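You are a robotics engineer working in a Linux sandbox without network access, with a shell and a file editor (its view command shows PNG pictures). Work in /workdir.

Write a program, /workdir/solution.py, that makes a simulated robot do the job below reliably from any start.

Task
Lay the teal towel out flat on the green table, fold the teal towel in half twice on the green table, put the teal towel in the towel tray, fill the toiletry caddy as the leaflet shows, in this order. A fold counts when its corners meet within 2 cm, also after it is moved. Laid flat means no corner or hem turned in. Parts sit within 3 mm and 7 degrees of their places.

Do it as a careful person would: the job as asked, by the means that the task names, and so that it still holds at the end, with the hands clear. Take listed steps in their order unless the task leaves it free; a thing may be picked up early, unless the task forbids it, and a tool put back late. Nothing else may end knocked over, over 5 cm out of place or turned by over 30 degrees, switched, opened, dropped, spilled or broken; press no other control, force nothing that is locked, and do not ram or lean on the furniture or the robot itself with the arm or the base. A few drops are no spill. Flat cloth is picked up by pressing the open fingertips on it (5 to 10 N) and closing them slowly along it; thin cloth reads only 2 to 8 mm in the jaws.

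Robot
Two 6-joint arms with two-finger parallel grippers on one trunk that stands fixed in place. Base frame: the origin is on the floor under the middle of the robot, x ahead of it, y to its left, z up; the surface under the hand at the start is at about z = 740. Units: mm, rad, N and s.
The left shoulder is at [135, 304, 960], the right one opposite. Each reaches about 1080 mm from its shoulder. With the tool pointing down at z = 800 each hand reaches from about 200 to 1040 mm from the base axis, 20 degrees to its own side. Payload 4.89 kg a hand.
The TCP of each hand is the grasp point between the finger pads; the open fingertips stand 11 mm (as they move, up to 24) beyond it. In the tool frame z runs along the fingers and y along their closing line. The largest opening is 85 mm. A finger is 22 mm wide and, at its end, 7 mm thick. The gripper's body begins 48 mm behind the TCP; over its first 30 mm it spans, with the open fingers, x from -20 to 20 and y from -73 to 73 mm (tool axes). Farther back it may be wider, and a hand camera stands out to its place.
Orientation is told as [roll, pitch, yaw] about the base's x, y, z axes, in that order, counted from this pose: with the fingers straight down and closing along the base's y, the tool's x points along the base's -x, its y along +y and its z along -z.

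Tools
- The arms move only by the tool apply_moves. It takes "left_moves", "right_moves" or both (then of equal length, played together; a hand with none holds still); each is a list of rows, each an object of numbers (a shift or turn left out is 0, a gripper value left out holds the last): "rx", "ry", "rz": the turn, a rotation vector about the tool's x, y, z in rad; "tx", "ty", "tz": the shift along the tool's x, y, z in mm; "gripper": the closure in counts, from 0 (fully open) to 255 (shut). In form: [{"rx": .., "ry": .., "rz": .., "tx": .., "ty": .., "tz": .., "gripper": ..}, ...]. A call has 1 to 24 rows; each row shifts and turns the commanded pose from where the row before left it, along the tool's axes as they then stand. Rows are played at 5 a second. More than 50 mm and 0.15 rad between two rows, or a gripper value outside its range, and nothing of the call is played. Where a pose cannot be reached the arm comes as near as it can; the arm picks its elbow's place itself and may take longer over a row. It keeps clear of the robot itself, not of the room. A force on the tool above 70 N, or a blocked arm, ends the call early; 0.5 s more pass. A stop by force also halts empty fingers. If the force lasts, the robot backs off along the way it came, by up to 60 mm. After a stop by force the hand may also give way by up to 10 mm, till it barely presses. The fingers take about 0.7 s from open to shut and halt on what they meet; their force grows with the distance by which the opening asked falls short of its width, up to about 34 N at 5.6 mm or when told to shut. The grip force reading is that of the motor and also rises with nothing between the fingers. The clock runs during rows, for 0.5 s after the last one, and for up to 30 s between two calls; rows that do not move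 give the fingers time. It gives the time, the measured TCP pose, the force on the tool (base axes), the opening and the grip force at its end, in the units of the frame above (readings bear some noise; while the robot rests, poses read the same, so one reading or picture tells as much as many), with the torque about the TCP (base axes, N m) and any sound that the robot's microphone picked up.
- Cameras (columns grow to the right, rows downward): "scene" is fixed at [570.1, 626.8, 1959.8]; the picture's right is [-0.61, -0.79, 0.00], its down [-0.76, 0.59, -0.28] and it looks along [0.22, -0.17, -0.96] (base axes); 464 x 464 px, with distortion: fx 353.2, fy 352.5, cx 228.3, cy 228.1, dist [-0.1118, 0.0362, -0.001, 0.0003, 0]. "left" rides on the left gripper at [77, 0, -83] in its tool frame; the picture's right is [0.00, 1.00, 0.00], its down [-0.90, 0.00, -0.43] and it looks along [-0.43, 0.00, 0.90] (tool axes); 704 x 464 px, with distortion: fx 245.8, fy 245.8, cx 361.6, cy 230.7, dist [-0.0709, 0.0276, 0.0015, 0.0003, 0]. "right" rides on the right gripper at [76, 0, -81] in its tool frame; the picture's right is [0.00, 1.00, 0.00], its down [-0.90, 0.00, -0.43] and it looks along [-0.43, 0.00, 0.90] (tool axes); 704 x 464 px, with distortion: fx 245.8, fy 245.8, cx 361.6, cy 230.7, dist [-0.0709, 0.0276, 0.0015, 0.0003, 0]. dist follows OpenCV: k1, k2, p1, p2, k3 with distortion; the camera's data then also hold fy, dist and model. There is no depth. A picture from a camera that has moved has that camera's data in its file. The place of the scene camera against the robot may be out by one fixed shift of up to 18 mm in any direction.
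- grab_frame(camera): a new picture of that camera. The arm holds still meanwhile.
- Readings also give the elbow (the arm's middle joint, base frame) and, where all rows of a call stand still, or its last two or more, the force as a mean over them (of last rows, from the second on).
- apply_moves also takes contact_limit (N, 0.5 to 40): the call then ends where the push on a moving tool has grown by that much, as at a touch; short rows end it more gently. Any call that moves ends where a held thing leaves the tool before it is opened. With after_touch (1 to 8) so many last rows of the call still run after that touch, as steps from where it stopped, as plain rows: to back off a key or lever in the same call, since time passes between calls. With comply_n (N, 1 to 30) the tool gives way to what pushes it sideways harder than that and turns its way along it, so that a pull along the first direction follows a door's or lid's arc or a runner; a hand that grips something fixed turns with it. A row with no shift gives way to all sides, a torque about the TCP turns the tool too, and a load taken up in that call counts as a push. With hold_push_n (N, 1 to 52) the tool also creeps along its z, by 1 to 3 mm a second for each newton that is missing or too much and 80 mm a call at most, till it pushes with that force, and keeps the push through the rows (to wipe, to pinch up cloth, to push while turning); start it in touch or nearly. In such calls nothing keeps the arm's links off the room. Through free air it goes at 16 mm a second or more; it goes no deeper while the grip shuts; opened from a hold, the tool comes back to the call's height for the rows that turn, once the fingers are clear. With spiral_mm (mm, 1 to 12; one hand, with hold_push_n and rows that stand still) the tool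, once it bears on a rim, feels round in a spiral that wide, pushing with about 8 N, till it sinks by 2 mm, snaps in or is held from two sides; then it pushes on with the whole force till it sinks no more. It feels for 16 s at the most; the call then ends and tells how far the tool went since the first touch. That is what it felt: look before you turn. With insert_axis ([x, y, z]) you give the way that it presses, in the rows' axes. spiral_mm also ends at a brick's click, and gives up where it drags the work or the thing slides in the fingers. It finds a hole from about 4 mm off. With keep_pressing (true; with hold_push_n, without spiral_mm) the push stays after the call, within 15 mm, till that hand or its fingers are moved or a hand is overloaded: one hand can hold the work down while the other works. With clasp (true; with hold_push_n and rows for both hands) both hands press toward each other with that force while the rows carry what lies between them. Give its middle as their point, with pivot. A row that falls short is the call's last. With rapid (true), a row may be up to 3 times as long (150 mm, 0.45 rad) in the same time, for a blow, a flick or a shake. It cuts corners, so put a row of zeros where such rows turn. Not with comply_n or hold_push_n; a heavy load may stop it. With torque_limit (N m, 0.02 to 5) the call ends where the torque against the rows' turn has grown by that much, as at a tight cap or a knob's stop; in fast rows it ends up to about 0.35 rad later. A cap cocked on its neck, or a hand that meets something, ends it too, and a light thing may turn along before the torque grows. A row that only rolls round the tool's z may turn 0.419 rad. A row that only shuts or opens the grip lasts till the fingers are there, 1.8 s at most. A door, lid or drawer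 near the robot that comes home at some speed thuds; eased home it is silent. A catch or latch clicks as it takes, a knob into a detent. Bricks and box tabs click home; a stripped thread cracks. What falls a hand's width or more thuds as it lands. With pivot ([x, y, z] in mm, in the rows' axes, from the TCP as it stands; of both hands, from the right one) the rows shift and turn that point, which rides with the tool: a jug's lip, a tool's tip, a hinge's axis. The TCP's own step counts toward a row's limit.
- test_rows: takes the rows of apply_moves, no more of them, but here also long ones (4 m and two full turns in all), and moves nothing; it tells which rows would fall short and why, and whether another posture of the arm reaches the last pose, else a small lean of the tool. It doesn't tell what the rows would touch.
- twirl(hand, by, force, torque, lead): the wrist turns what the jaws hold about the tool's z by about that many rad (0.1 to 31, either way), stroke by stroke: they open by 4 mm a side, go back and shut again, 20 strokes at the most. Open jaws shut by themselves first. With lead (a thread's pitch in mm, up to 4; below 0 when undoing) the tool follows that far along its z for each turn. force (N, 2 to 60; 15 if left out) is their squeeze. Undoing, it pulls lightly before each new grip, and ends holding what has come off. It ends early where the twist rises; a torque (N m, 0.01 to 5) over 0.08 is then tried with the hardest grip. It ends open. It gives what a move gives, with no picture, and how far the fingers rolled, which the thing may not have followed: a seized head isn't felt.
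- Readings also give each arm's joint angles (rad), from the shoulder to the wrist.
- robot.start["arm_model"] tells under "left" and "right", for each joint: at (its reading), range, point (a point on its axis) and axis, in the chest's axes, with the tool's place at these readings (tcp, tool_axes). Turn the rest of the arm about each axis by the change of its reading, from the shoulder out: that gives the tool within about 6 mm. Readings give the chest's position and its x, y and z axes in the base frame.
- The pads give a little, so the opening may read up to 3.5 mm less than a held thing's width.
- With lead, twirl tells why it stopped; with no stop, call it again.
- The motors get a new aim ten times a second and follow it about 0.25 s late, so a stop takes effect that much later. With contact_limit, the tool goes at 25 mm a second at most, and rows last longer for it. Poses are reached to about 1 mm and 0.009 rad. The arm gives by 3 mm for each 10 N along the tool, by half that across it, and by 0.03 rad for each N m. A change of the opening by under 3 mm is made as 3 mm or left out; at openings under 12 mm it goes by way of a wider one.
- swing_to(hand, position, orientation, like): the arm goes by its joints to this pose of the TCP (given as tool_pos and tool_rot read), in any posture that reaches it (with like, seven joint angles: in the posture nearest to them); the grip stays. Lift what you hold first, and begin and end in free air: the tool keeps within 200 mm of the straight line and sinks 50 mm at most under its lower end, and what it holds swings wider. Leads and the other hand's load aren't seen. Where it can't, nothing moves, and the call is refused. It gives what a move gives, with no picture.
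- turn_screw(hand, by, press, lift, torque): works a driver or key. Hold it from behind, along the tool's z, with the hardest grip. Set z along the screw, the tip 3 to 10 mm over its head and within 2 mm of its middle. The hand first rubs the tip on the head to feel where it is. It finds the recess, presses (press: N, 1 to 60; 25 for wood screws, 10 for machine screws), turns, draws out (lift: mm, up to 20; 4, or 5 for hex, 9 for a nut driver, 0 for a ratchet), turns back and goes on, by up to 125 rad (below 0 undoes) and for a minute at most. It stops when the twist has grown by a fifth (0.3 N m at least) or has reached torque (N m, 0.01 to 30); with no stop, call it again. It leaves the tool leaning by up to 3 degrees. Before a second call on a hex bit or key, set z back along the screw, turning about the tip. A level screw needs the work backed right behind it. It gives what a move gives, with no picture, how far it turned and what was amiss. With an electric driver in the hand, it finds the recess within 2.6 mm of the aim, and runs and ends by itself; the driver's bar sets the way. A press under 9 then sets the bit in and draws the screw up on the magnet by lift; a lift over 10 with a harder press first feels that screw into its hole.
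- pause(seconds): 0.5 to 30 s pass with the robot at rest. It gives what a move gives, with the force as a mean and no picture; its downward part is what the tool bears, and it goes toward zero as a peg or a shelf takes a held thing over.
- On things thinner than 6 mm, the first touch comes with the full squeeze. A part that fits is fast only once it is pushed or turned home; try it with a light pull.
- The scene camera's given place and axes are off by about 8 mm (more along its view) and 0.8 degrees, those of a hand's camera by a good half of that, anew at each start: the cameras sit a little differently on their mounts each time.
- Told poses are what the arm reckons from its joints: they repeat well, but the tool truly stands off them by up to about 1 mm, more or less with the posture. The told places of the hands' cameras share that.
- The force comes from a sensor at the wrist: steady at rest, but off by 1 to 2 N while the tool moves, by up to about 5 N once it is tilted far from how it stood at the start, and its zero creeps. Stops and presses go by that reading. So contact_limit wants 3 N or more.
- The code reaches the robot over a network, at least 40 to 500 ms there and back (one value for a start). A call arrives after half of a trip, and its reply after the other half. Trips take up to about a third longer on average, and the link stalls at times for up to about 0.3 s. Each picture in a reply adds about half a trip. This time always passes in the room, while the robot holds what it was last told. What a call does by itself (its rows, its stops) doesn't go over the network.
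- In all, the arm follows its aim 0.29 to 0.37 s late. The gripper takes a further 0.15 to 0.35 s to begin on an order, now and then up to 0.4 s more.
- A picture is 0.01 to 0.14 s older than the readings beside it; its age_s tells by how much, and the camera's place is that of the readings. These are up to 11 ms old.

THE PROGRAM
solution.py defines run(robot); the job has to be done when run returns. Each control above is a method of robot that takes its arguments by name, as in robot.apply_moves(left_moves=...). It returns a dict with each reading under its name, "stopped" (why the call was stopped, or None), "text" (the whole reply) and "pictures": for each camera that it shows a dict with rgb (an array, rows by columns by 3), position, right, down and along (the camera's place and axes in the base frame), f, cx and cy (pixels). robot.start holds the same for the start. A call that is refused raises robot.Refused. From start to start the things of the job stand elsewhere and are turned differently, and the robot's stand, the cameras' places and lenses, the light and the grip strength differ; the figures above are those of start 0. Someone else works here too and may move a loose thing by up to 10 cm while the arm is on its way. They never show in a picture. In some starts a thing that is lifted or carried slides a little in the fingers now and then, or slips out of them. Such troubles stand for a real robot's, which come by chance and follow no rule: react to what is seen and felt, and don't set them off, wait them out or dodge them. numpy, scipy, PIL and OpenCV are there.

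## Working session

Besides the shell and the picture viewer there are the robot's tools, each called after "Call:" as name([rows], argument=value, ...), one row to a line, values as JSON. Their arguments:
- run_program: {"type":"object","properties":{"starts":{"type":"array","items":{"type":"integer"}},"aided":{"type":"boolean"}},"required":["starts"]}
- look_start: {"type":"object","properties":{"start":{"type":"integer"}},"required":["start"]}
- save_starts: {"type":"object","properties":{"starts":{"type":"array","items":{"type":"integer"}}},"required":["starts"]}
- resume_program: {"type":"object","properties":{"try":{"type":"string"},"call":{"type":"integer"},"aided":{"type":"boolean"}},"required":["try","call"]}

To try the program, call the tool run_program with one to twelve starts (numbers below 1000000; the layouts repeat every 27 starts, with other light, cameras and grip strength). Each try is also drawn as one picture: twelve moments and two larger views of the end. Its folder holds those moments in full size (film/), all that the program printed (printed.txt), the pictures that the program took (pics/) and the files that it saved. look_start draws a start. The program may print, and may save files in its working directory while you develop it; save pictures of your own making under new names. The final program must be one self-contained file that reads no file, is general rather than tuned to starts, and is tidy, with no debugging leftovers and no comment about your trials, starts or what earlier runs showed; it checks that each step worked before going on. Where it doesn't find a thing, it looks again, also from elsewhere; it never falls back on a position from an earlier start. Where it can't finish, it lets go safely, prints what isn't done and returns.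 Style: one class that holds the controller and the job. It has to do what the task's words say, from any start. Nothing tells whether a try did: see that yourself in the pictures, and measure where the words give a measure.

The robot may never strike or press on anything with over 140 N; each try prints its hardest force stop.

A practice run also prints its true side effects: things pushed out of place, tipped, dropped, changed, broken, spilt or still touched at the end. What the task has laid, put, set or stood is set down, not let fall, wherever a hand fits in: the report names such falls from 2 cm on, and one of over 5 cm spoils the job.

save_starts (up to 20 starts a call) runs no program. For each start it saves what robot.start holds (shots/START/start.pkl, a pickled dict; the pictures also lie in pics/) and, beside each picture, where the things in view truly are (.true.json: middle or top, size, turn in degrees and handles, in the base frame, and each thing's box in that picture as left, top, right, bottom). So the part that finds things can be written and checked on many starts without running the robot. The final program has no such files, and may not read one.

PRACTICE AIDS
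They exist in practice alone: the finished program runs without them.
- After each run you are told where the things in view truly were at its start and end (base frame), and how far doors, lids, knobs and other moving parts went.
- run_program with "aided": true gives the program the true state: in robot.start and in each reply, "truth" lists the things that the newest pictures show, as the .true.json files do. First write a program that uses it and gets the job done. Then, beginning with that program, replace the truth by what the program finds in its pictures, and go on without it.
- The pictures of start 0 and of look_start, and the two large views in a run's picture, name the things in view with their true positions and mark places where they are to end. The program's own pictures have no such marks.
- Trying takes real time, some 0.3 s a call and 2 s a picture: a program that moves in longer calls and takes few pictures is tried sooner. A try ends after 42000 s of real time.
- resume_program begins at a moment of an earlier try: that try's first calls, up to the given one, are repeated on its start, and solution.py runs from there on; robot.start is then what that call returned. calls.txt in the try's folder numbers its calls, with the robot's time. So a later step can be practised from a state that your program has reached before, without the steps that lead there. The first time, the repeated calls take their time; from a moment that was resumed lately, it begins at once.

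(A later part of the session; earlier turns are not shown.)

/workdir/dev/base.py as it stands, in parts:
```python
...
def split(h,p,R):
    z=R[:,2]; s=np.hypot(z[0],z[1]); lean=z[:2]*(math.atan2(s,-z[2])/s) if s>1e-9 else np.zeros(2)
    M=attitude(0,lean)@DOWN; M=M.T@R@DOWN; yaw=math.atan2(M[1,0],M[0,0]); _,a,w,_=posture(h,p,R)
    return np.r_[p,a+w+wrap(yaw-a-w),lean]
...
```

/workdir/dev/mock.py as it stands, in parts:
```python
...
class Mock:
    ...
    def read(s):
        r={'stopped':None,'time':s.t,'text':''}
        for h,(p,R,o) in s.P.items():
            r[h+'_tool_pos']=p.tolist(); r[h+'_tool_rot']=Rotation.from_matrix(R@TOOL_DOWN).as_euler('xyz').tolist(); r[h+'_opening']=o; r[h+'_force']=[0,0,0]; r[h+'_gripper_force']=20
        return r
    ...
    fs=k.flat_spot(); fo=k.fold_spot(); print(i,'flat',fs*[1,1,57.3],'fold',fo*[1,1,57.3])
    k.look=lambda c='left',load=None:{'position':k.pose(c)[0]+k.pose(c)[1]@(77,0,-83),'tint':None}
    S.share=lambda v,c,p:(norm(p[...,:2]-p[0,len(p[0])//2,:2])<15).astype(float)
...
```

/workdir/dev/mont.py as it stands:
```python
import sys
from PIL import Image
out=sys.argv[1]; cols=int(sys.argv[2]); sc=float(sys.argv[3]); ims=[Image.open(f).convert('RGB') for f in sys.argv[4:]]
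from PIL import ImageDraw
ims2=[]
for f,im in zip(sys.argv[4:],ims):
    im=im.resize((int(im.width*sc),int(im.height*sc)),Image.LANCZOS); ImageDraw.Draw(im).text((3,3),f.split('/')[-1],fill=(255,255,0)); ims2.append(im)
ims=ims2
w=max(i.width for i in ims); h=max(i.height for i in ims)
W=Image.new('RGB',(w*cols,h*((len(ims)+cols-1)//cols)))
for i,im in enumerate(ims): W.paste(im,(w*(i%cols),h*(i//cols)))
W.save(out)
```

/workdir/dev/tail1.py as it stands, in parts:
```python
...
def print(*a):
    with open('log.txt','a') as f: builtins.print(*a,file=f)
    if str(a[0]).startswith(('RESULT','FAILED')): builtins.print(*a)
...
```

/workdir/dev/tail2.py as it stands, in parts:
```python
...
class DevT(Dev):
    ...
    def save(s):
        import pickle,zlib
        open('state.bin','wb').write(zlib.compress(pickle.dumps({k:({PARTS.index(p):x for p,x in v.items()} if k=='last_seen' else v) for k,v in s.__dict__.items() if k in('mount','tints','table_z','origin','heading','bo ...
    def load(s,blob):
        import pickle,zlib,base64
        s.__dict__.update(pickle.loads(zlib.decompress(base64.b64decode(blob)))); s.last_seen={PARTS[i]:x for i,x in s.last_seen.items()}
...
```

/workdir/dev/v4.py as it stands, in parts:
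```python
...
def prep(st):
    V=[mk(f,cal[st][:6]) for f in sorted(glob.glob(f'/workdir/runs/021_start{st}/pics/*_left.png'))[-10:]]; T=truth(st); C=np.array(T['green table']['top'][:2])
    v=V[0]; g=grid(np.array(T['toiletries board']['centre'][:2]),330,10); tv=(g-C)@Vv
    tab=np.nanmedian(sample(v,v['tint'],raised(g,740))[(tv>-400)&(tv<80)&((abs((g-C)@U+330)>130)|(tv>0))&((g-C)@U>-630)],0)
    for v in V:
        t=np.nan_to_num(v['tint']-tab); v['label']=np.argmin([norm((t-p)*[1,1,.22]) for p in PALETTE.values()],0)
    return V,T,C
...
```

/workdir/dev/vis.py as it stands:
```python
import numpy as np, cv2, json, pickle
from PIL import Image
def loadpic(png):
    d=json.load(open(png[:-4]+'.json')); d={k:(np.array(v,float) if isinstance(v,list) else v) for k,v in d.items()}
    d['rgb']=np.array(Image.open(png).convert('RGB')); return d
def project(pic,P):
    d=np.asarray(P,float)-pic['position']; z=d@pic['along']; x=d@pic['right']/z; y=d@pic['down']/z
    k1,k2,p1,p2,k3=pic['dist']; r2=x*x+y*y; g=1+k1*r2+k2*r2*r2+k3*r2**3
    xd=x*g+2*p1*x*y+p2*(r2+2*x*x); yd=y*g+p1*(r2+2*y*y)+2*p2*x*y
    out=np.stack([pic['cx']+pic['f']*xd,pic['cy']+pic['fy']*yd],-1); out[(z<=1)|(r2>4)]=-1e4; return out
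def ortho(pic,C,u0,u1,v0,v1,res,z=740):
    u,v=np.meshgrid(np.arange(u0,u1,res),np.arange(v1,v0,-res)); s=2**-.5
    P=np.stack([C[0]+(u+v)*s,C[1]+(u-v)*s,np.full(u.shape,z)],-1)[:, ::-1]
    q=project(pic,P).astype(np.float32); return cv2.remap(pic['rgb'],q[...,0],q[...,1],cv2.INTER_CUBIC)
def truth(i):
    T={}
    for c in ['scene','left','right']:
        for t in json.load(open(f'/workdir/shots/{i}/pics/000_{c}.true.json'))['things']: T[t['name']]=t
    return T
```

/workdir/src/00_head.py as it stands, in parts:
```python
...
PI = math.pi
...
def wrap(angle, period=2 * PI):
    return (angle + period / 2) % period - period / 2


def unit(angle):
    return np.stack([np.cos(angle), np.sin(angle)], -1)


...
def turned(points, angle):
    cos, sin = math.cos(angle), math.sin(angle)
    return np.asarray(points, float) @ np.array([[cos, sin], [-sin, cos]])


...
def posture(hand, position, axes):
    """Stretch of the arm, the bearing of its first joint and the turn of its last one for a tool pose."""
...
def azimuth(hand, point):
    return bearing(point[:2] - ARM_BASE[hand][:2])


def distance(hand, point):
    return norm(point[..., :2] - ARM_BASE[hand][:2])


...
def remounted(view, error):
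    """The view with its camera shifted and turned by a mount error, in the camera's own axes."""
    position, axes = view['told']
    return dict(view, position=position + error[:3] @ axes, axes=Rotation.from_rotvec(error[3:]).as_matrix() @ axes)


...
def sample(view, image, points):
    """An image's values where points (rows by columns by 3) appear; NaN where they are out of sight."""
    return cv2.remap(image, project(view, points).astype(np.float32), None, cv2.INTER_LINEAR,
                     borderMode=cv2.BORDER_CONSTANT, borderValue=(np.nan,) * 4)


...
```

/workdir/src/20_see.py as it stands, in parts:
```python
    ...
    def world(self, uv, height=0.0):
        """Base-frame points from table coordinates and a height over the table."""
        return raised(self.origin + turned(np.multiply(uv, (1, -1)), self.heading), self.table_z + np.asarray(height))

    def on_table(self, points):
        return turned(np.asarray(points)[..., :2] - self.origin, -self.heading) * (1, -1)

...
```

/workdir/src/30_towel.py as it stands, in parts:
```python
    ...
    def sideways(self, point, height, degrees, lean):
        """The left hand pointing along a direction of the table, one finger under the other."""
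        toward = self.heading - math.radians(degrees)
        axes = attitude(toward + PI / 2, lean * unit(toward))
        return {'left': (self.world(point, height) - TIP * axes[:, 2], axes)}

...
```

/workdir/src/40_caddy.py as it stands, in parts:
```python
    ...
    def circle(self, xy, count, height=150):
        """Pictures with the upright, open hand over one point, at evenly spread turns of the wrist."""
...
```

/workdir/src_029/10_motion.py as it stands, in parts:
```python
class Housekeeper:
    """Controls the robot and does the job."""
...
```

View /workdir/pics/lay2.png

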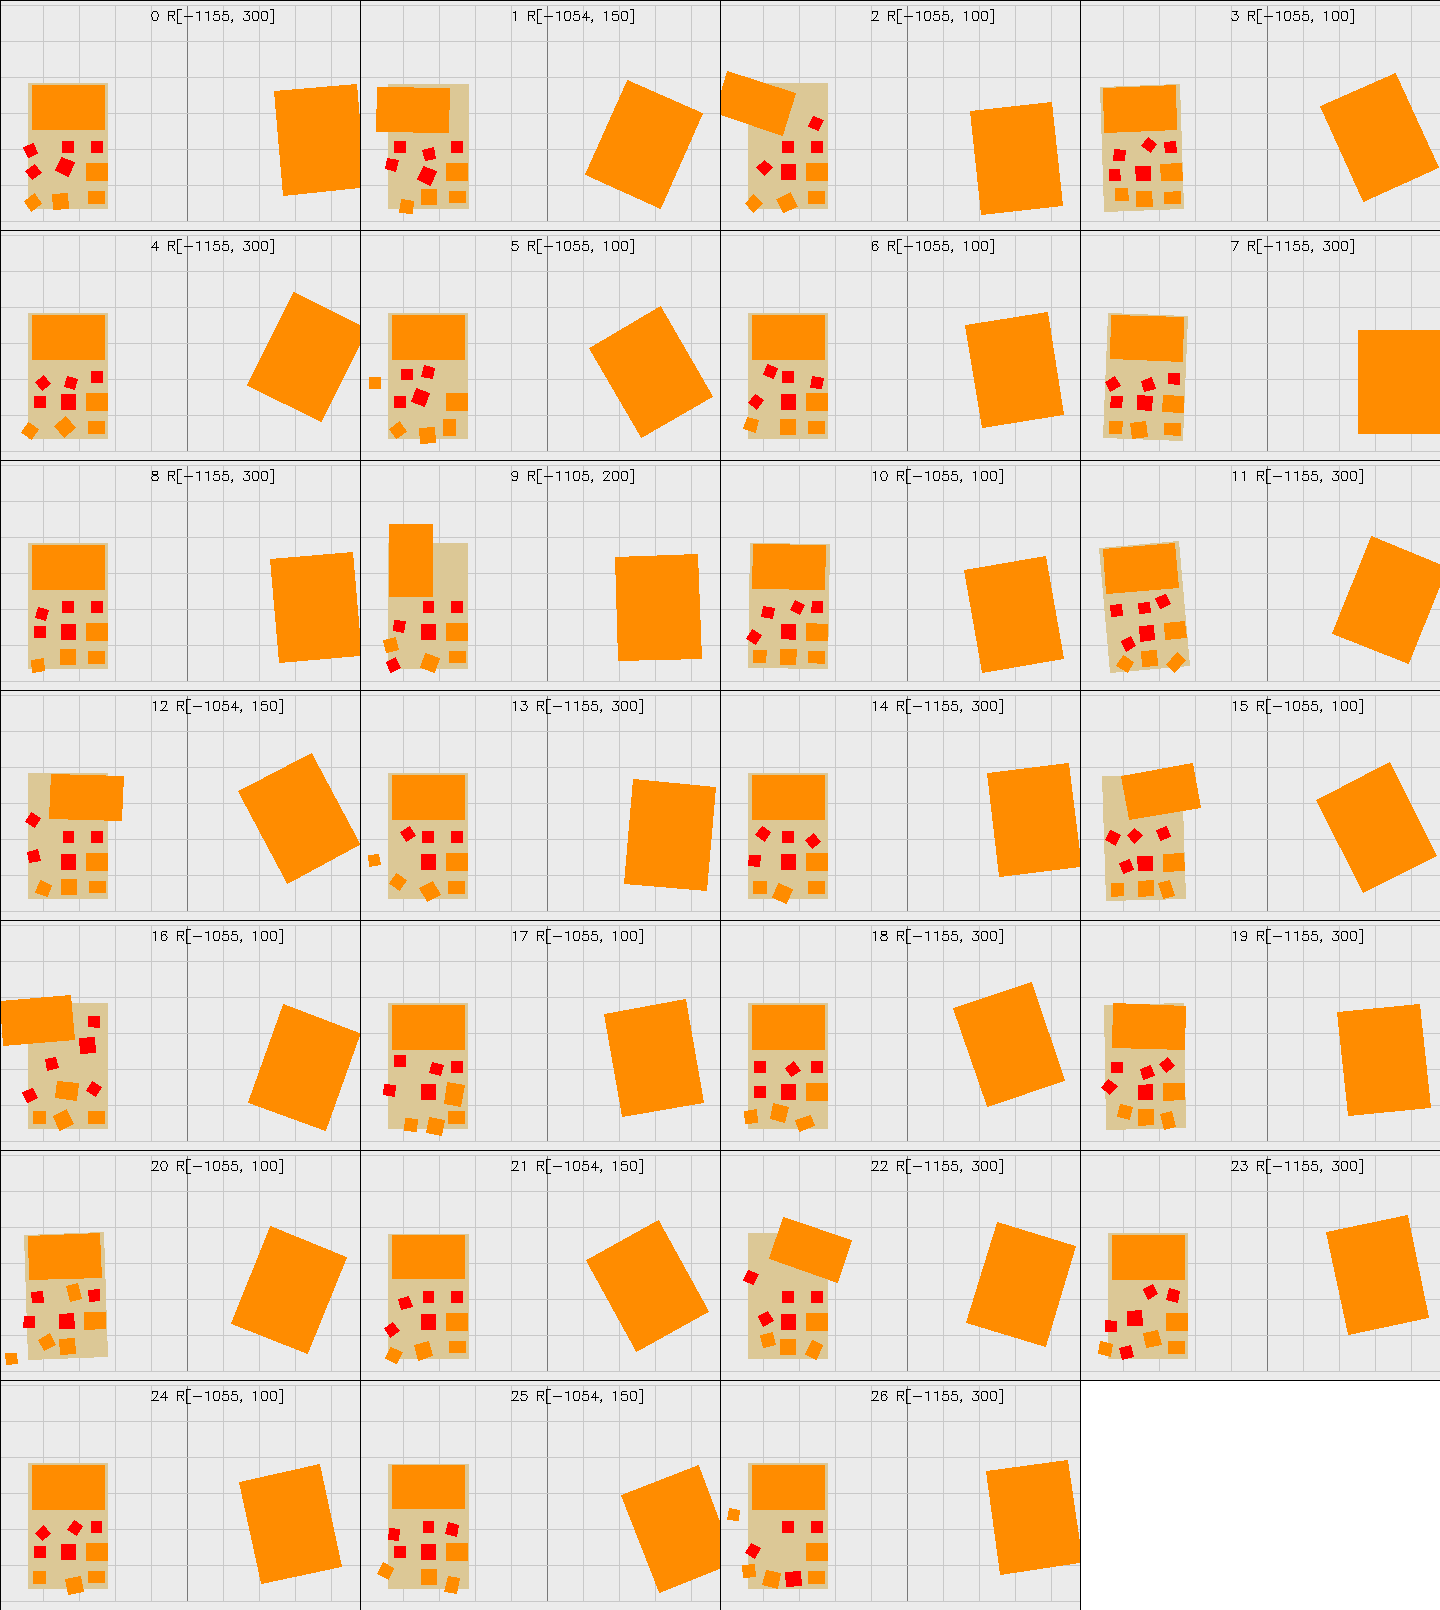

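```bash
cd /workdir/runs; v(){ echo "=== $1"; grep -v "caddy\|force on the tool\|flatspot\|hardest\|cal \|table\|parts\|drape\|stops so far" 030_start$1/log.txt | sed 's/ open [0-9.]*//; s/ top [0-9]*//; s/^#\([0-9]*\) t[0-9]* /\1/' | cut -c1-135; }; v 20 | grep -A14 "RESULT fold1" | head -40; v 22 | grep -A18 "RESULT fold2 True"; v 5 | grep -A14 "RESULT fold2 True"|head -16;  v 13 | grep -B8 -A6 "left the tool"
```

```text
RESULT fold1 True box(207,307) t376 top-bottom [[13.0, 1.0], [4.0, 5.0]]
144 preslide (121,30,8) (118,25,3) (-180,17,3) (-168,18,10)
150 slid (121,-11,5) (118,-16,-2) (-181,-22,-5) (-169,-23,7)
154NEAR (-190,181) (121,-11,5) (118,-16,-2) (-181,-22,-5) (-169,-23,7)
      found [-179.1  184.7] f5
161pinch r(-165,152,4) o10.9
the fingers caught only one layer
170SEE (117,-8,6) (113,-13,1) (-184,-19,-1) (-173,-21,8)
      area 0.507 box (211,307) room 19 (-177,-24)f13 (-186,186)f3 (111,193)f8 (123,-10)f10
170fold1 True box(211,307) t436 (117,-8,6) (113,-13,1) (-184,-19,-1) (-173,-21,8)
RESULT fold1 True box(211,307) t436 top-bottom [[11.0, -2.0], [4.0, 6.0]]
170 preslide (117,-8,6) (113,-13,1) (-184,-19,-1) (-173,-21,8)
175 slid (117,-9,5) (115,-15,-1) (-184,-21,-2) (-173,-23,8)
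179NEAR (-186,183) (117,-9,5) (115,-15,-1) (-184,-21,-2) (-173,-23,8)
      found [-184.9  185.5] f7
186pinch r(-170,153,5) o7.5
the fingers caught only one layer
FAILED the towel does not lie folded in its tray
RESULT fold2 True box(152,209) t408 max 12 (2,-12,6) (-2,-11,13) (-4,-6,19)
168tray [325.4 248.1] -17.3 (array([325.9, 248. ]), -17.06051390326371)
168 preslide (42,37,16) (40,42,22) (44,48,3) (46,35,9)
173 slid (43,-39,0) (42,-34,9) (45,-25,-9) (46,-38,-9)
177NEAR (46,-42) (43,-39,0) (42,-34,9) (45,-25,-9) (46,-38,-9)
      found [ 40.7 -38. ] f8
181 carry l(-70,42,245) | (-31,14,260) (-31,20,265) (-43,37,249) (-45,24,252)
183 carry l(375,259,234) | (331,242,244) (336,235,252) (358,239,237) (346,249,240)
185 carry l(254,189,47) | (217,166,69) (226,161,76) (242,167,56) (229,175,61)
191SEE (212,158,19) (218,156,26) (223,153,9) (211,153,13)
      area 0.230 box (157,210) room -46 (210,155)f4 (226,213)f23 (310,334)f18 (433,285)f9
191fold2 False box(157,210) t470 (212,158,19) (218,156,26) (223,153,9) (211,153,13)
RESULT fold2 False box(157,210) t470 max 12 (-11,0,4) (-11,5,10) (-4,3,17)
195SEE (212,158,19) (218,156,26) (223,153,9) (211,153,13)
      area 0.232 box (159,207) room -46 (212,155)f4 (238,235)f22 (312,330)f16 (432,288)f7 (318,113)f10
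195fold2 False box(159,207) t474 (212,158,19) (218,156,26) (223,153,9) (211,153,13)
RESULT fold2 False box(159,207) t474 max 12 (-11,0,4) (-11,5,10) (-4,3,17)
FAILED the towel does not lie folded in its tray
RESULT fold2 True box(148,209) t338 max 15 (1,-4,6) (4,1,17) (-4,10,26)
148tray [285.6 226. ] 29.6 (array([286.1, 225.7]), 29.89095194606375)
148 preslide (23,63,29) (32,54,20) (29,49,9) (28,53,3)
154 slid (26,-32,22) (34,-38,7) (30,-31,-19) (28,-22,-24)
158NEAR (32,-42) (26,-32,22) (34,-38,7) (30,-31,-19) (28,-22,-24)
      found [ 30.6 -37.1] f6
162 carry l(-82,41,244) | (-46,25,262) (-40,16,261) (-69,45,243) (-66,53,222)
163 carry l(311,271,236) | (304,231,251) (297,223,251) (319,258,234) (323,258,213)
165 carry l(280,134,46) | (284,99,71) (279,90,73) (290,124,47) (297,121,25)
171SEE (268,92,32) (260,86,24) (252,87,13) (258,95,9)
      area 0.231 box (155,213) room -59 (245,88)f10 (220,274)f14 (348,322)f17 (369,270)f6 (399,124)f7
171fold2 False box(155,213) t398 (268,92,32) (260,86,24) (252,87,13) (258,95,9)
RESULT fold2 False box(155,213) t398 max 17 (-6,-8,4) (2,-9,15) (10,-3,23)
175SEE (268,92,32) (260,86,24) (252,87,13) (258,95,9)
      area 0.243 box (156,214) room -42 (249,89)f9 (223,277)f11 (350,325)f11 (402,125)f9
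--
82 letgo (-193,15,4) (-206,433,9) (85,445,8) (104,33,3)
87SEE (-193,15,4) (-206,433,9) (85,445,8) (104,33,3)
      area 1.020 box (301,422) room 18 (-194,13)f5 (-208,431)f5 (82,448)f6 (103,30)f5
RESULT flat t242
87  foldspot [-215.   14.    0.]
89NEAR (103,30) (-193,15,4) (-206,433,9) (85,445,8) (104,33,3)
      found [102.2  31.7] f5
93pinch r(-175,24,10) o6.7 l(87,40,3) o6.1
    #94 stopped in row 4 (right hand): the held thing left the tool; the comma | stopped in row 4 (right hand): the held thing left the
94 carry r(-179,48,76) OFF(10,-6,-202) l(86,63,78) OFF(10,-10,-202) | (-178,5,3) (-210,420,9) (87,435,7) (99,65,76)
the towel slipped from the fingers
102 letgo (-3,181,32) (-50,192,2) (-110,159,3) (-57,446,3)
106SEE (-3,181,32) (-50,192,2) (-110,159,3) (-57,446,3)
      area 0.313 box (185,333) room 75 (-123,113)f17 (-59,444)f25 (46,170)f13
110pinch l(24,167,9) o8.3
```

```bash
cd /workdir/runs; ls 030_start22/pics/*left.png | tail -5; ls 030_start5/pics/*left.png | tail -5; ls 030_start12/pics/*left.png | tail -8; cd ..; python3 dev/mont.py pics/m.png 2 1.0 $(ls runs/030_start22/pics/*left.png | tail -4 | head -2) $(ls runs/030_start5/pics/*left.png | tail -4| head -2)
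```

```text
030_start22/pics/213_left.png
030_start22/pics/226_left.png
030_start22/pics/229_left.png
030_start22/pics/231_left.png
030_start22/pics/233_left.png
030_start5/pics/192_left.png
030_start5/pics/204_left.png
030_start5/pics/207_left.png
030_start5/pics/209_left.png
030_start5/pics/211_left.png
030_start12/pics/183_left.png
030_start12/pics/185_left.png
030_start12/pics/198_left.png
030_start12/pics/200_left.png
030_start12/pics/202_left.png
030_start12/pics/204_left.png
030_start12/pics/206_left.png
030_start12/pics/208_left.png
```

View /workdir/pics/m.png

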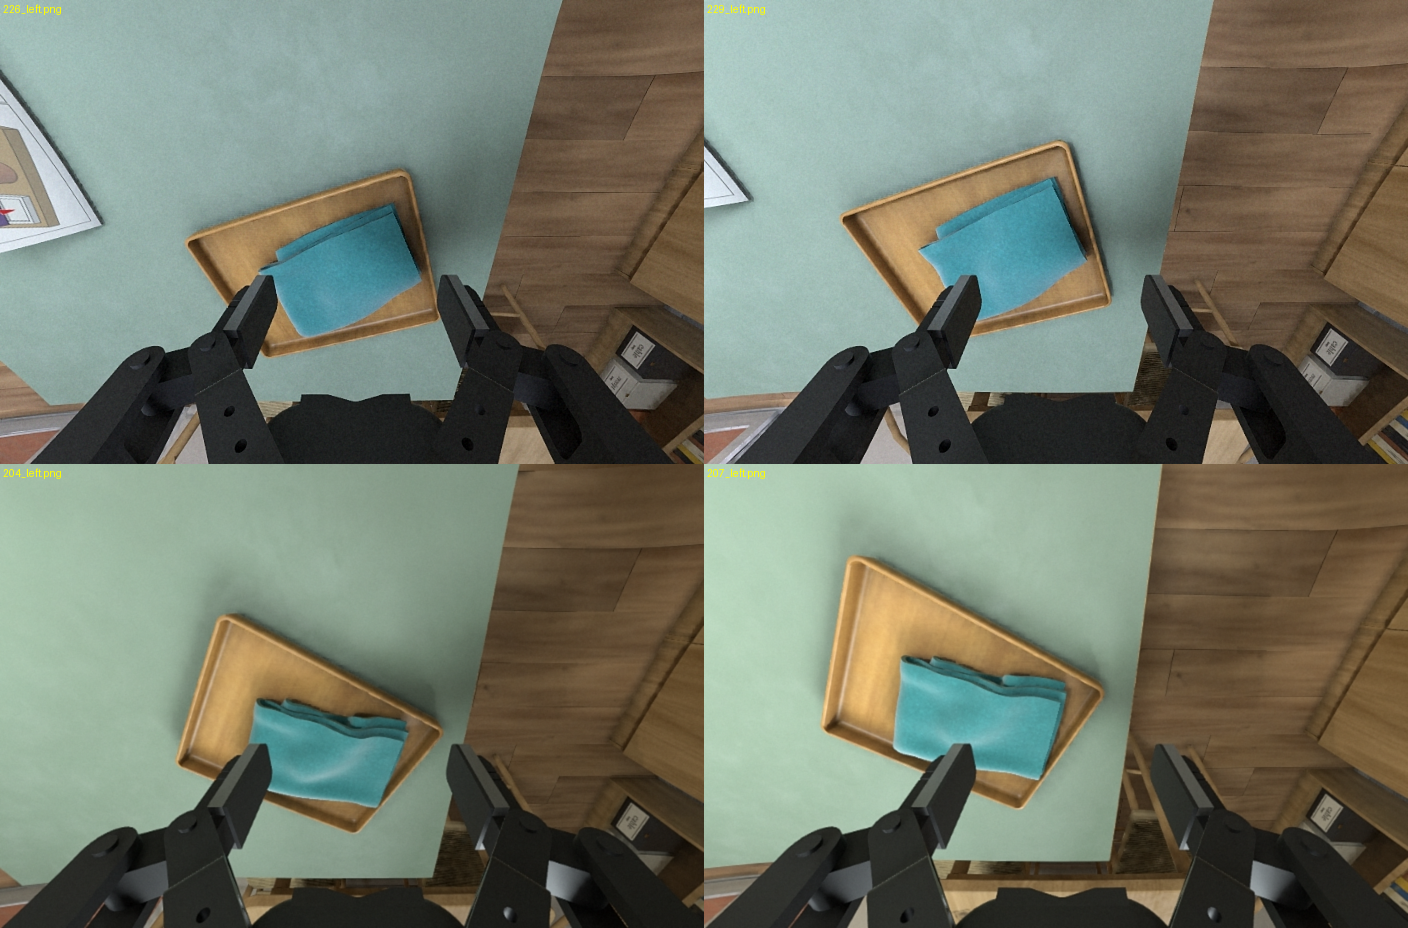

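```bash
cd /workdir; cat > dev/ortho.py <<'E'
# ortho.py out u0 u1 v0 v1 z start:run:pic ...  (rectified views in table coordinates)
import sys,json,pickle,zlib,importlib.util,numpy as np,cv2
from PIL import Image
src=''.join(open(f'/workdir/src/{n}.py').read() for n in('00_head','10_motion','20_see')); exec(src)
out=sys.argv[1]; u0,u1,v0,v1,z=map(float,sys.argv[2:7]); ims=[]
for a in sys.argv[7:]:
    d,p=a.split(':'); d='/workdir/runs/'+d
    class R: start={}
    k=Housekeeper(R); k.__dict__.update(pickle.loads(zlib.decompress(open(d+'/state.bin','rb').read())))
    j=json.load(open(f'{d}/pics/{p}.json')); cam=p.split('_')[1]
    view=remounted(dict(j,told=(np.array(j['position']),np.array([j['right'],j['down'],j['along']]))),k.mount[cam])
    pitch=max(u1-u0,v1-v0)/460
    G=np.stack(np.meshgrid(np.arange(u0,u1,pitch),np.arange(v1,v0,-pitch)),-1)
    im=np.nan_to_num(sample(view,np.float32(Image.open(f'{d}/pics/{p}.png').convert('RGB')),k.world(G,z))).astype(np.uint8)
    for u in range(-400,700,50):
        for v in range(-50,700,50): cv2.circle(im,(int((u-u0)/pitch),int((v1-v)/pitch)),1+(u%100==0 and v%100==0),(255,0,0),-1)
    cv2.putText(im,a,(4,14),0,.45,(255,255,0)); ims.append(im)
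while len(ims)%3: ims.append(ims[0]*0)
Image.fromarray(np.vstack([np.hstack(ims[i:i+3]) for i in range(0,len(ims),3)])).save(out)
E
ls runs/030_start22/pics/*left.png | tail -12 | xargs -n1 basename | xargs; ls runs/030_start5/pics/*left.png | tail -12| xargs -n1 basename | xargs; ls runs/030_start12/pics/*left.png | tail -14| xargs -n1 basename | xargs
```

```text
173_left.png 187_left.png 196_left.png 198_left.png 201_left.png 203_left.png 211_left.png 213_left.png 226_left.png 229_left.png 231_left.png 233_left.png
152_left.png 166_left.png 174_left.png 177_left.png 179_left.png 181_left.png 190_left.png 192_left.png 204_left.png 207_left.png 209_left.png 211_left.png
145_left.png 159_left.png 168_left.png 170_left.png 172_left.png 174_left.png 183_left.png 185_left.png 198_left.png 200_left.png 202_left.png 204_left.png 206_left.png 208_left.png
```

```bash
cd /workdir; python3 dev/ortho.py pics/m.png -200 120 -20 260 18 030_start22:196_left 030_start5:174_left 030_start12:168_left 030_start22:198_left 030_start5:177_left 030_start12:170_left
```

```text
(no output)
```

View /workdir/pics/m.png

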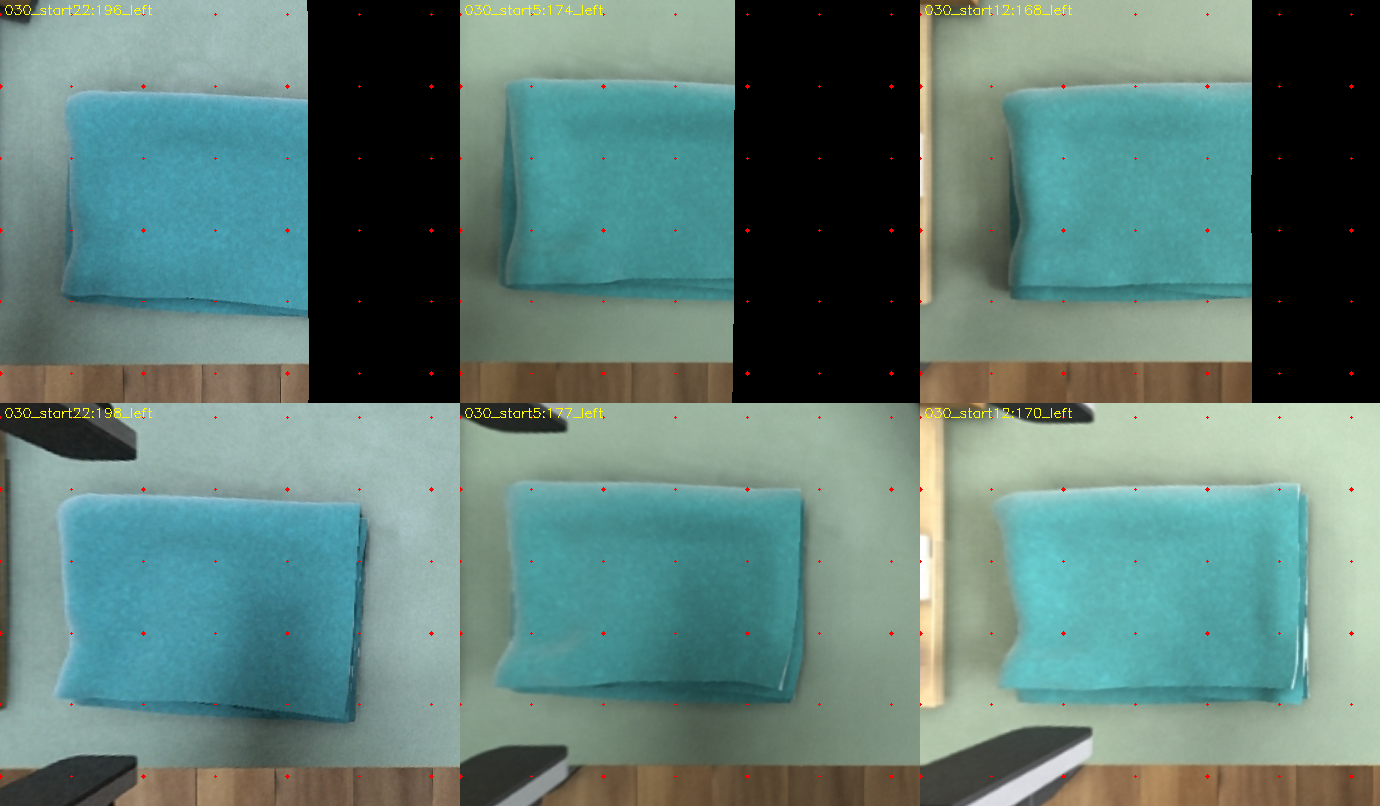

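```bash
cd /workdir; python3 dev/ortho.py pics/m.png 150 490 60 400 22 030_start22:226_left 030_start5:204_left 030_start12:198_left 030_start22:231_left 030_start5:207_left 030_start12:200_left
```

```text
(no output)
```

View /workdir/pics/m.png

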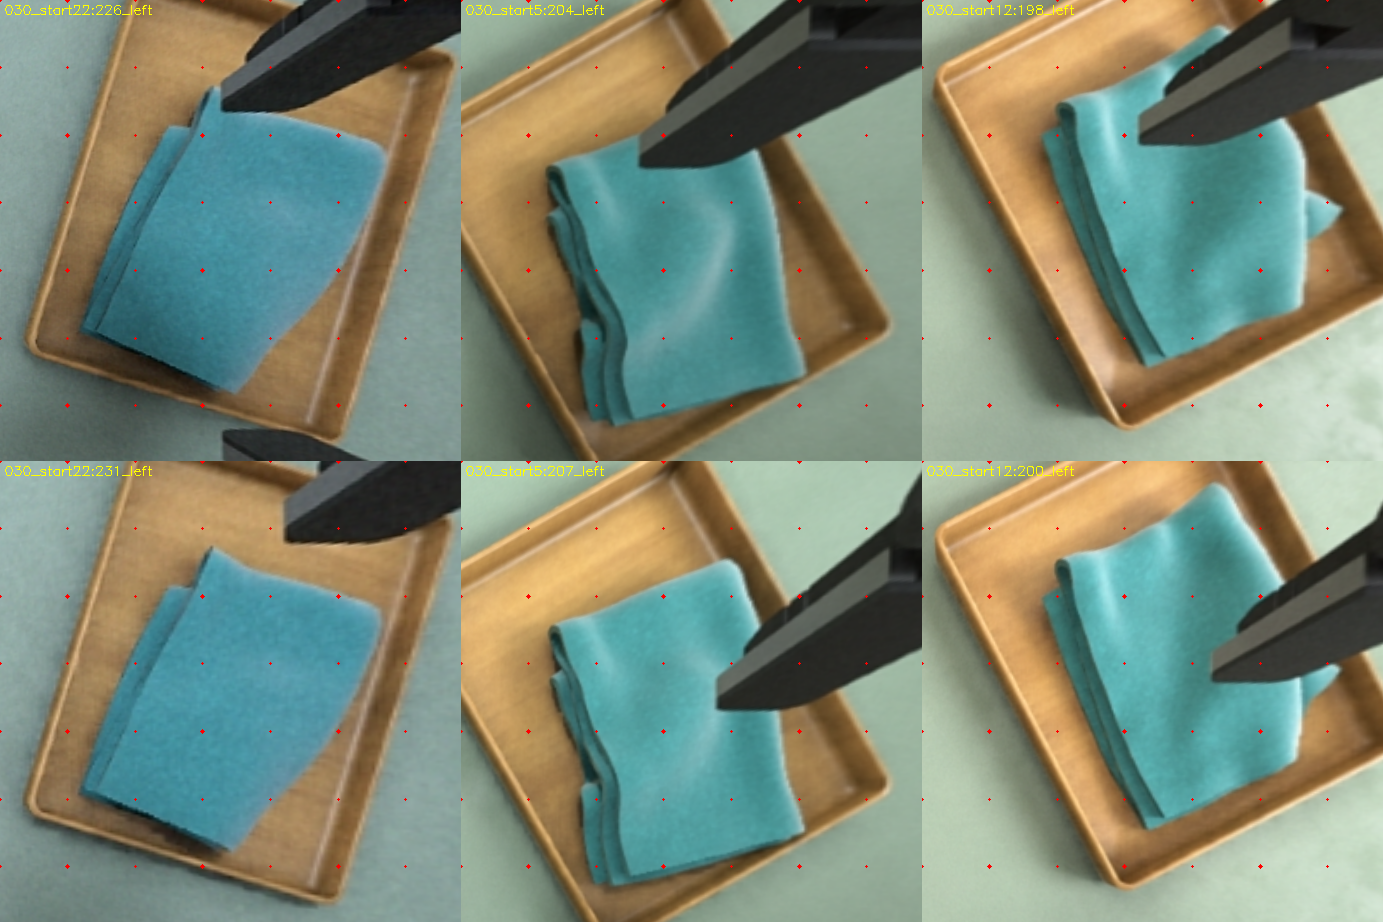

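```bash
cd /workdir; cat > dev/tray2.py <<'E'
import sys; sys.path.insert(0,'dev')
from vis import truth
src=''.join(open(f'/workdir/src/{n}.py').read() for n in('00_head','10_motion','20_see','30_towel')); exec(src)
class R: start={}
for i in range(27):
    T=truth(i); g=T['green table']; k=Housekeeper(R); k.heading=math.radians(g['yaw']+180); k.origin=np.array(g['top'][:2])+415*unit(k.heading+PI/2)
    t=T['towel tray inside']; m=k.on_table(np.array(t['top'])); turn=wrap(k.heading-math.radians(t['yaw']),PI)
    out=[]
    for off in (0,12,24):
        deg=math.degrees(turn)+54+off; way=unit(math.radians(deg))
        grip=m+turned((-95+205*math.sin(math.radians(off)),-125),turn)+45*way
        def ok(a,aside,lean):
            p,ax=k.sideways(grip+a*way,215,deg-aside,lean)['left']; s=posture('left',p,ax); return s[0]<814
        best=[max((a,lean) for a in range(-100,400,5) for lean in (1.0,1.1,1.25,1.4,1.55) if ok(a,aside,lean)) for aside in (0,20,40)]
        out.append('%d:%s'%(distance('left',k.world(grip)),'/'.join('%d'%b[0] for b in best)))
    print(i,m.round(),round(math.degrees(turn)),'radial %d'%math.degrees(k.heading-azimuth('left',k.world(m))),out,best[0][1])
E
python3 dev/tray2.py
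```

```text
0 [370. 228.] 5 radial 29 ['969:130/155/150', '1003:70/120/140', '1034:-35/65/120'] 1.25
1 [269. 216.] -24 radial 42 ['874:230/195/140', '892:215/195/155', '908:200/200/170'] 1.25
2 [303. 175.] 6 radial 41 ['909:195/205/185', '941:160/190/185', '969:120/170/185'] 1.1Traceback (most recent call last):
  File "/workdir/dev/tray2.py", line 14, in <module>
    best=[max((a,lean) for a in range(-100,400,5) for lean in (1.0,1.1,1.25,1.4,1.55) if ok(a,aside,lean)) for aside in (0,20,40)]
          ~~~^^^^^^^^^^^^^^^^^^^^^^^^^^^^^^^^^^^^^^^^^^^^^^^^^^^^^^^^^^^^^^^^^^^^^^^^^^^^^^^^^^^^^^^^^^^^^
ValueError: max() iterable argument is empty
```

```bash
cd /workdir; sed -i 's/range(-100,400,5)/range(-300,400,5)/; s/for off in (0,12,24)/for off in (-10,0,12)/; s/for aside in (0,20,40)/for aside in (0,15,30)/' dev/tray2.py; python3 dev/tray2.py
```

```text
0 [370. 228.] 5 radial 29 ['939:165/180/170', '969:130/150/160', '1003:70/110/135'] 1.1
1 [269. 216.] -24 radial 42 ['859:250/215/170', '874:230/205/170', '892:215/205/175'] 1.25
2 [303. 175.] 6 radial 41 ['882:225/225/205', '909:195/210/200', '941:160/185/190'] 1.25
3 [312. 235.] 24 radial 43 ['940:165/180/180', '970:125/155/165', '1004:55/110/140'] 1.1
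4 [334. 263.] -26 radial 31 ['923:180/155/115', '943:165/145/115', '965:140/140/120'] 1.25
5 [288. 221.] 30 radial 43 ['920:190/210/215', '950:150/185/205', '985:80/140/180'] 1.1
6 [298. 227.] 9 radial 43 ['913:195/195/175', '941:165/175/170', '973:125/150/155'] 1.1
7 [367. 194.] 0 radial 27 ['918:190/195/185', '947:155/175/175', '980:110/140/160'] 1.1
8 [358. 207.] 5 radial 28 ['920:185/200/195', '949:150/175/180', '983:100/140/165'] 1.1
9 [308. 206.] 2 radial 36 ['881:225/225/210', '909:200/210/200', '940:165/185/195'] 1.1
10 [296. 187.] 10 radial 42 ['885:220/225/210', '914:195/205/200', '946:155/180/195'] 1.1
11 [342. 226.] -22 radial 29 ['907:200/175/145', '929:175/170/145', '954:150/155/145'] 1.25
12 [312. 260.] 28 radial 42 ['929:175/200/205', '959:135/170/190', '993:60/125/165'] 1.25
13 [341. 213.] -5 radial 29 ['900:205/205/190', '928:175/190/180', '960:140/165/175'] 1.1
14 [353. 254.] 7 radial 30 ['938:165/180/175', '968:130/155/160', '1002:70/115/140'] 1.1
15 [303. 234.] 27 radial 43 ['936:170/190/190', '966:130/160/175', '1001:55/115/150'] 1.1
16 [325. 206.] -20 radial 41 ['924:175/145/105', '942:160/140/110', '962:145/140/115'] 1.25
17 [297. 233.] 10 radial 43 ['916:190/190/175', '944:160/170/165', '976:120/145/155'] 1.1
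18 [284. 270.] 19 radial 33 ['899:210/235/240', '929:180/210/230', '963:120/175/210'] 1.25
19 [324. 227.] 6 radial 30 ['899:210/220/215', '929:175/200/205', '962:130/170/190'] 1.1
20 [282. 226.] -22 radial 44 ['911:190/155/110', '926:175/150/115', '944:160/150/125'] 1.25
21 [279. 238.] 29 radial 42 ['890:225/245/250', '920:190/225/240', '955:135/190/230'] 1.1
22 [317. 242.] -17 radial 31 ['893:210/195/165', '916:190/185/165', '943:160/170/160'] 1.25
23 [307. 269.] 12 radial 33 ['910:195/215/210', '940:165/190/200', '974:110/155/180'] 1.1
24 [287. 216.] 12 radial 43 ['899:210/210/195', '927:180/195/190', '959:140/165/180'] 1.1
25 [366. 202.] 21 radial 38 ['929:175/195/200', '959:140/170/185', '994:70/125/160'] 1.1
26 [353. 235.] 8 radial 30 ['930:175/190/185', '960:140/165/175', '994:80/125/150'] 1.1
```

```bash
cd /workdir/runs; grep -v "force on the tool\|hardest\|settle" 029_start26/log.txt | sed 's/^#\([0-9]*\) t[0-9]* /\1/; s/array//; s/  */ /g' | cut -c1-150 | tail -72
```

```text
20table [-23. 422.2] 45.10 z 739.9
26 caddy True 0.99 [-0.1 0. 0.1 -0. ]
26parts 9
30SEE (57,301,3) (-79,243,2) (-141,280,9) (97,130,6) open 0.26 top 68
 area 0.260 box (209,213) room 105 (-121,153)f20 (-137,279)f38 (-64,284)f26 (51,301)f25 (49,308)f21 (101,131)f5 (8,99)f15
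37 caddy True 0.99 [ 0.2 -0.1 -0.2 -0. ]
45inspect shampoo [634.9 283.9 825.9 0.2] (([ 0.9, -0.1, -0.1]), -135.0, 0)
45 label err -1
50 take True check [0.2 0.1] 0.75 at [-0.2 0. 12.1] open 22.1 18.6
53 caddy True 0.96 [ 0.1 0.2 -0.1 0. ]
58 seat True foot over caddy top -9.0 xy [-0.1 0.5] F [0.3, 0.2, 1.8] open 22.1
69inspect conditioner [501.6 102.4 763.9 0.9] lying (([ 6.6, 5.4, -12.1]), -37.0, 90)
88inspect conditioner [651.8 452.2 816.9 -0.1] (([ 0.8, 0.2, -0.1]), 3.0, 0)
88 label err 0
96 take True check [ 0.2 -0.2] 0.79 at [ 0.2 -0.2 13. ] open 22.1 18.4
99 caddy True 0.94 [-0.1 -0.2 0.2 0. ]
 #101 stopped in row 6 (left hand): the held thing left the tool; the comman | stopped in row 6 (left hand): the held thing left the tool; the command
102 seat False foot over caddy top 1.2 xy [ 0.2 -0. ] F [0.4, 0.8, 1.5] open 17.2
111 caddy True 0.94 [-0. 0.1 0.1 -0. ]
119 caddy True 0.94 [0. 0.1 0.1 0. ]
127 caddy True 0.94 [-0. 0.1 -0.2 0. ]
135inspect conditioner [698.9 142.5 835.9 0.1] (([ 0.9, 0.5, -0.1]), -126.0, 0)
135 label err 1
142 take True check [0.1 0.4] 0.75 at [ 0.6 -0.1 12.6] open 21.6 18.3
145 caddy True 0.96 [ 0.2 -0.1 -0.2 -0.1]
150 seat True foot over caddy top -10.2 xy [0.4 0.4] F [0.2, 0.2, 2.7] open 21.6
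161inspect shower gel [579. 227.8 825.9 -0.2] (([ 1. , -0.2, -0.1]), -135.0, 0)
161 label err 0
168 take True check [-0.2 0.3] 0.75 at [ 0.2 0.1 12.9] open 22.1 18.1
171 caddy True 0.97 [-0.3 0. 0. -0. ]
175 seat True foot over caddy top -9.8 xy [0.2 0.1] F [0.6, 0.6, 1.4] open 22.1
186inspect body lotion [463.1 205.2 825.9 -0.2] (([ 1.1, 0.2, -0.1]), 77.0, 0)
186 label err 1
191 take True check [ 0.2 -0.6] 0.79 at [-0.1 0.1 12.3] open 22.1 17.7
195 caddy True 0.93 [ 0.1 -0.3 0. 0.1]
200 seat True foot over caddy top -9.9 xy [0.4 0.8] F [0.3, 0.3, 0.7] open 22.1
209inspect lip balm tin [414.1 238.6 771.9 -0. ] (([ 0.1, 0.6, -0.1]), 131.0, 0)
216 take True check [-0.4 0.3] 0.83 at [ 0.1 -0.5 15.9] open 34.3 18.3
219 caddy True 0.97 [ 0.1 0.1 0.4 -0.1]
222 seat True foot over caddy top -10.5 xy [ 0.1 -0. ] F [0.6, 0.1, 1.3] open 34.3
231inspect cotton bud pot [486.8 341. 798.9 0. ] (([ 0.8, 0. , -0.1]), 41.0, 0)
238 take True check [0. 0.1] 0.83 at [1. 0.2 4.8] open 40.0 18.8
241 caddy True 0.87 [-0.9 0. 1.6 0.2]
247 seat True foot over caddy top -11.9 xy [-0. 0.1] F [3.4, 0.5, 7.0] open 40.0
256inspect soap dish [585.4 333.3 768.9 0.8] (([ 0.4, 0.3, -0.1]), -135.0, 0)
261 take True check [-0.1 0. ] 1.00 at [ 0.3 0.1 13.1] open 58.0 18.9
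264 caddy True 0.74 [-0.8 -2.3 -1.9 -5.6]
270 seat True foot over caddy top -10.5 xy [-0.2 0.4] F [1.4, -2.0, 6.6] open 58.0
279inspect pot lid [443.6 297.8 765.9 -0. ] (([ 0.6, -0.2, -0.1]), 148.0, 0)
286 take True check [-0.2 0.6] 0.83 at [ 0. 0.5 15.6] open 41.1 17.8
289 caddy True 0.69 [-0. 0.9 0. -0.4]
292 seat True foot over caddy top 33.1 xy [ 0.3 -0.1] F [0.3, 0.3, 1.0] open 41.1
301inspect soap [536. 382.9 764.4 0.8] (([ 1. , -0.1, -3.6]), -135.0, 0)
308 take True check [ 0.1 -0.5] 1.00 at [-0.8 -0.4 17.3] open 43.9 18.5
311 caddy True 0.67 [ 0.2 0.5 -0. 0.5]
315 seat True foot over caddy top 6.1 xy [0.1 0.2] F [1.1, 0.1, 1.3] open 43.9
326 caddy True 0.51 [ 0.2 -0.3 0.4 -0.4]
RESULT misplaced [] t625
caddy [655.0, 148.0, 759.0] -141.0 0
 shampoo [-1.2 -1.5] [759.0, 836.0] yaw 8.0 tilt 0
 conditioner [-0.9 -0.6] [759.0, 836.0] yaw 0.0 tilt 0
 shower gel [-0.7 0.2] [759.0, 836.0] yaw 0.0 tilt 0
 body lotion [-1. 0.2] [759.0, 836.0] yaw 0.0 tilt 0
 lip balm tin [-0.2 -0.3] [759.0, 782.0] yaw -108.0 tilt 0
 cotton bud pot [-0.4 -0.7] [759.0, 809.0] yaw -178.0 tilt 0
 soap dish [ 0.3 -0.6] [759.0, 779.0] yaw 1.0 tilt 0
 pot lid [-0.4 -0.7] [802.0, 819.0] yaw -77.0 tilt 0
 soap [-0.3 -1.4] [772.0, 791.0] yaw 1.0 tilt 0
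RESULT done t625
```

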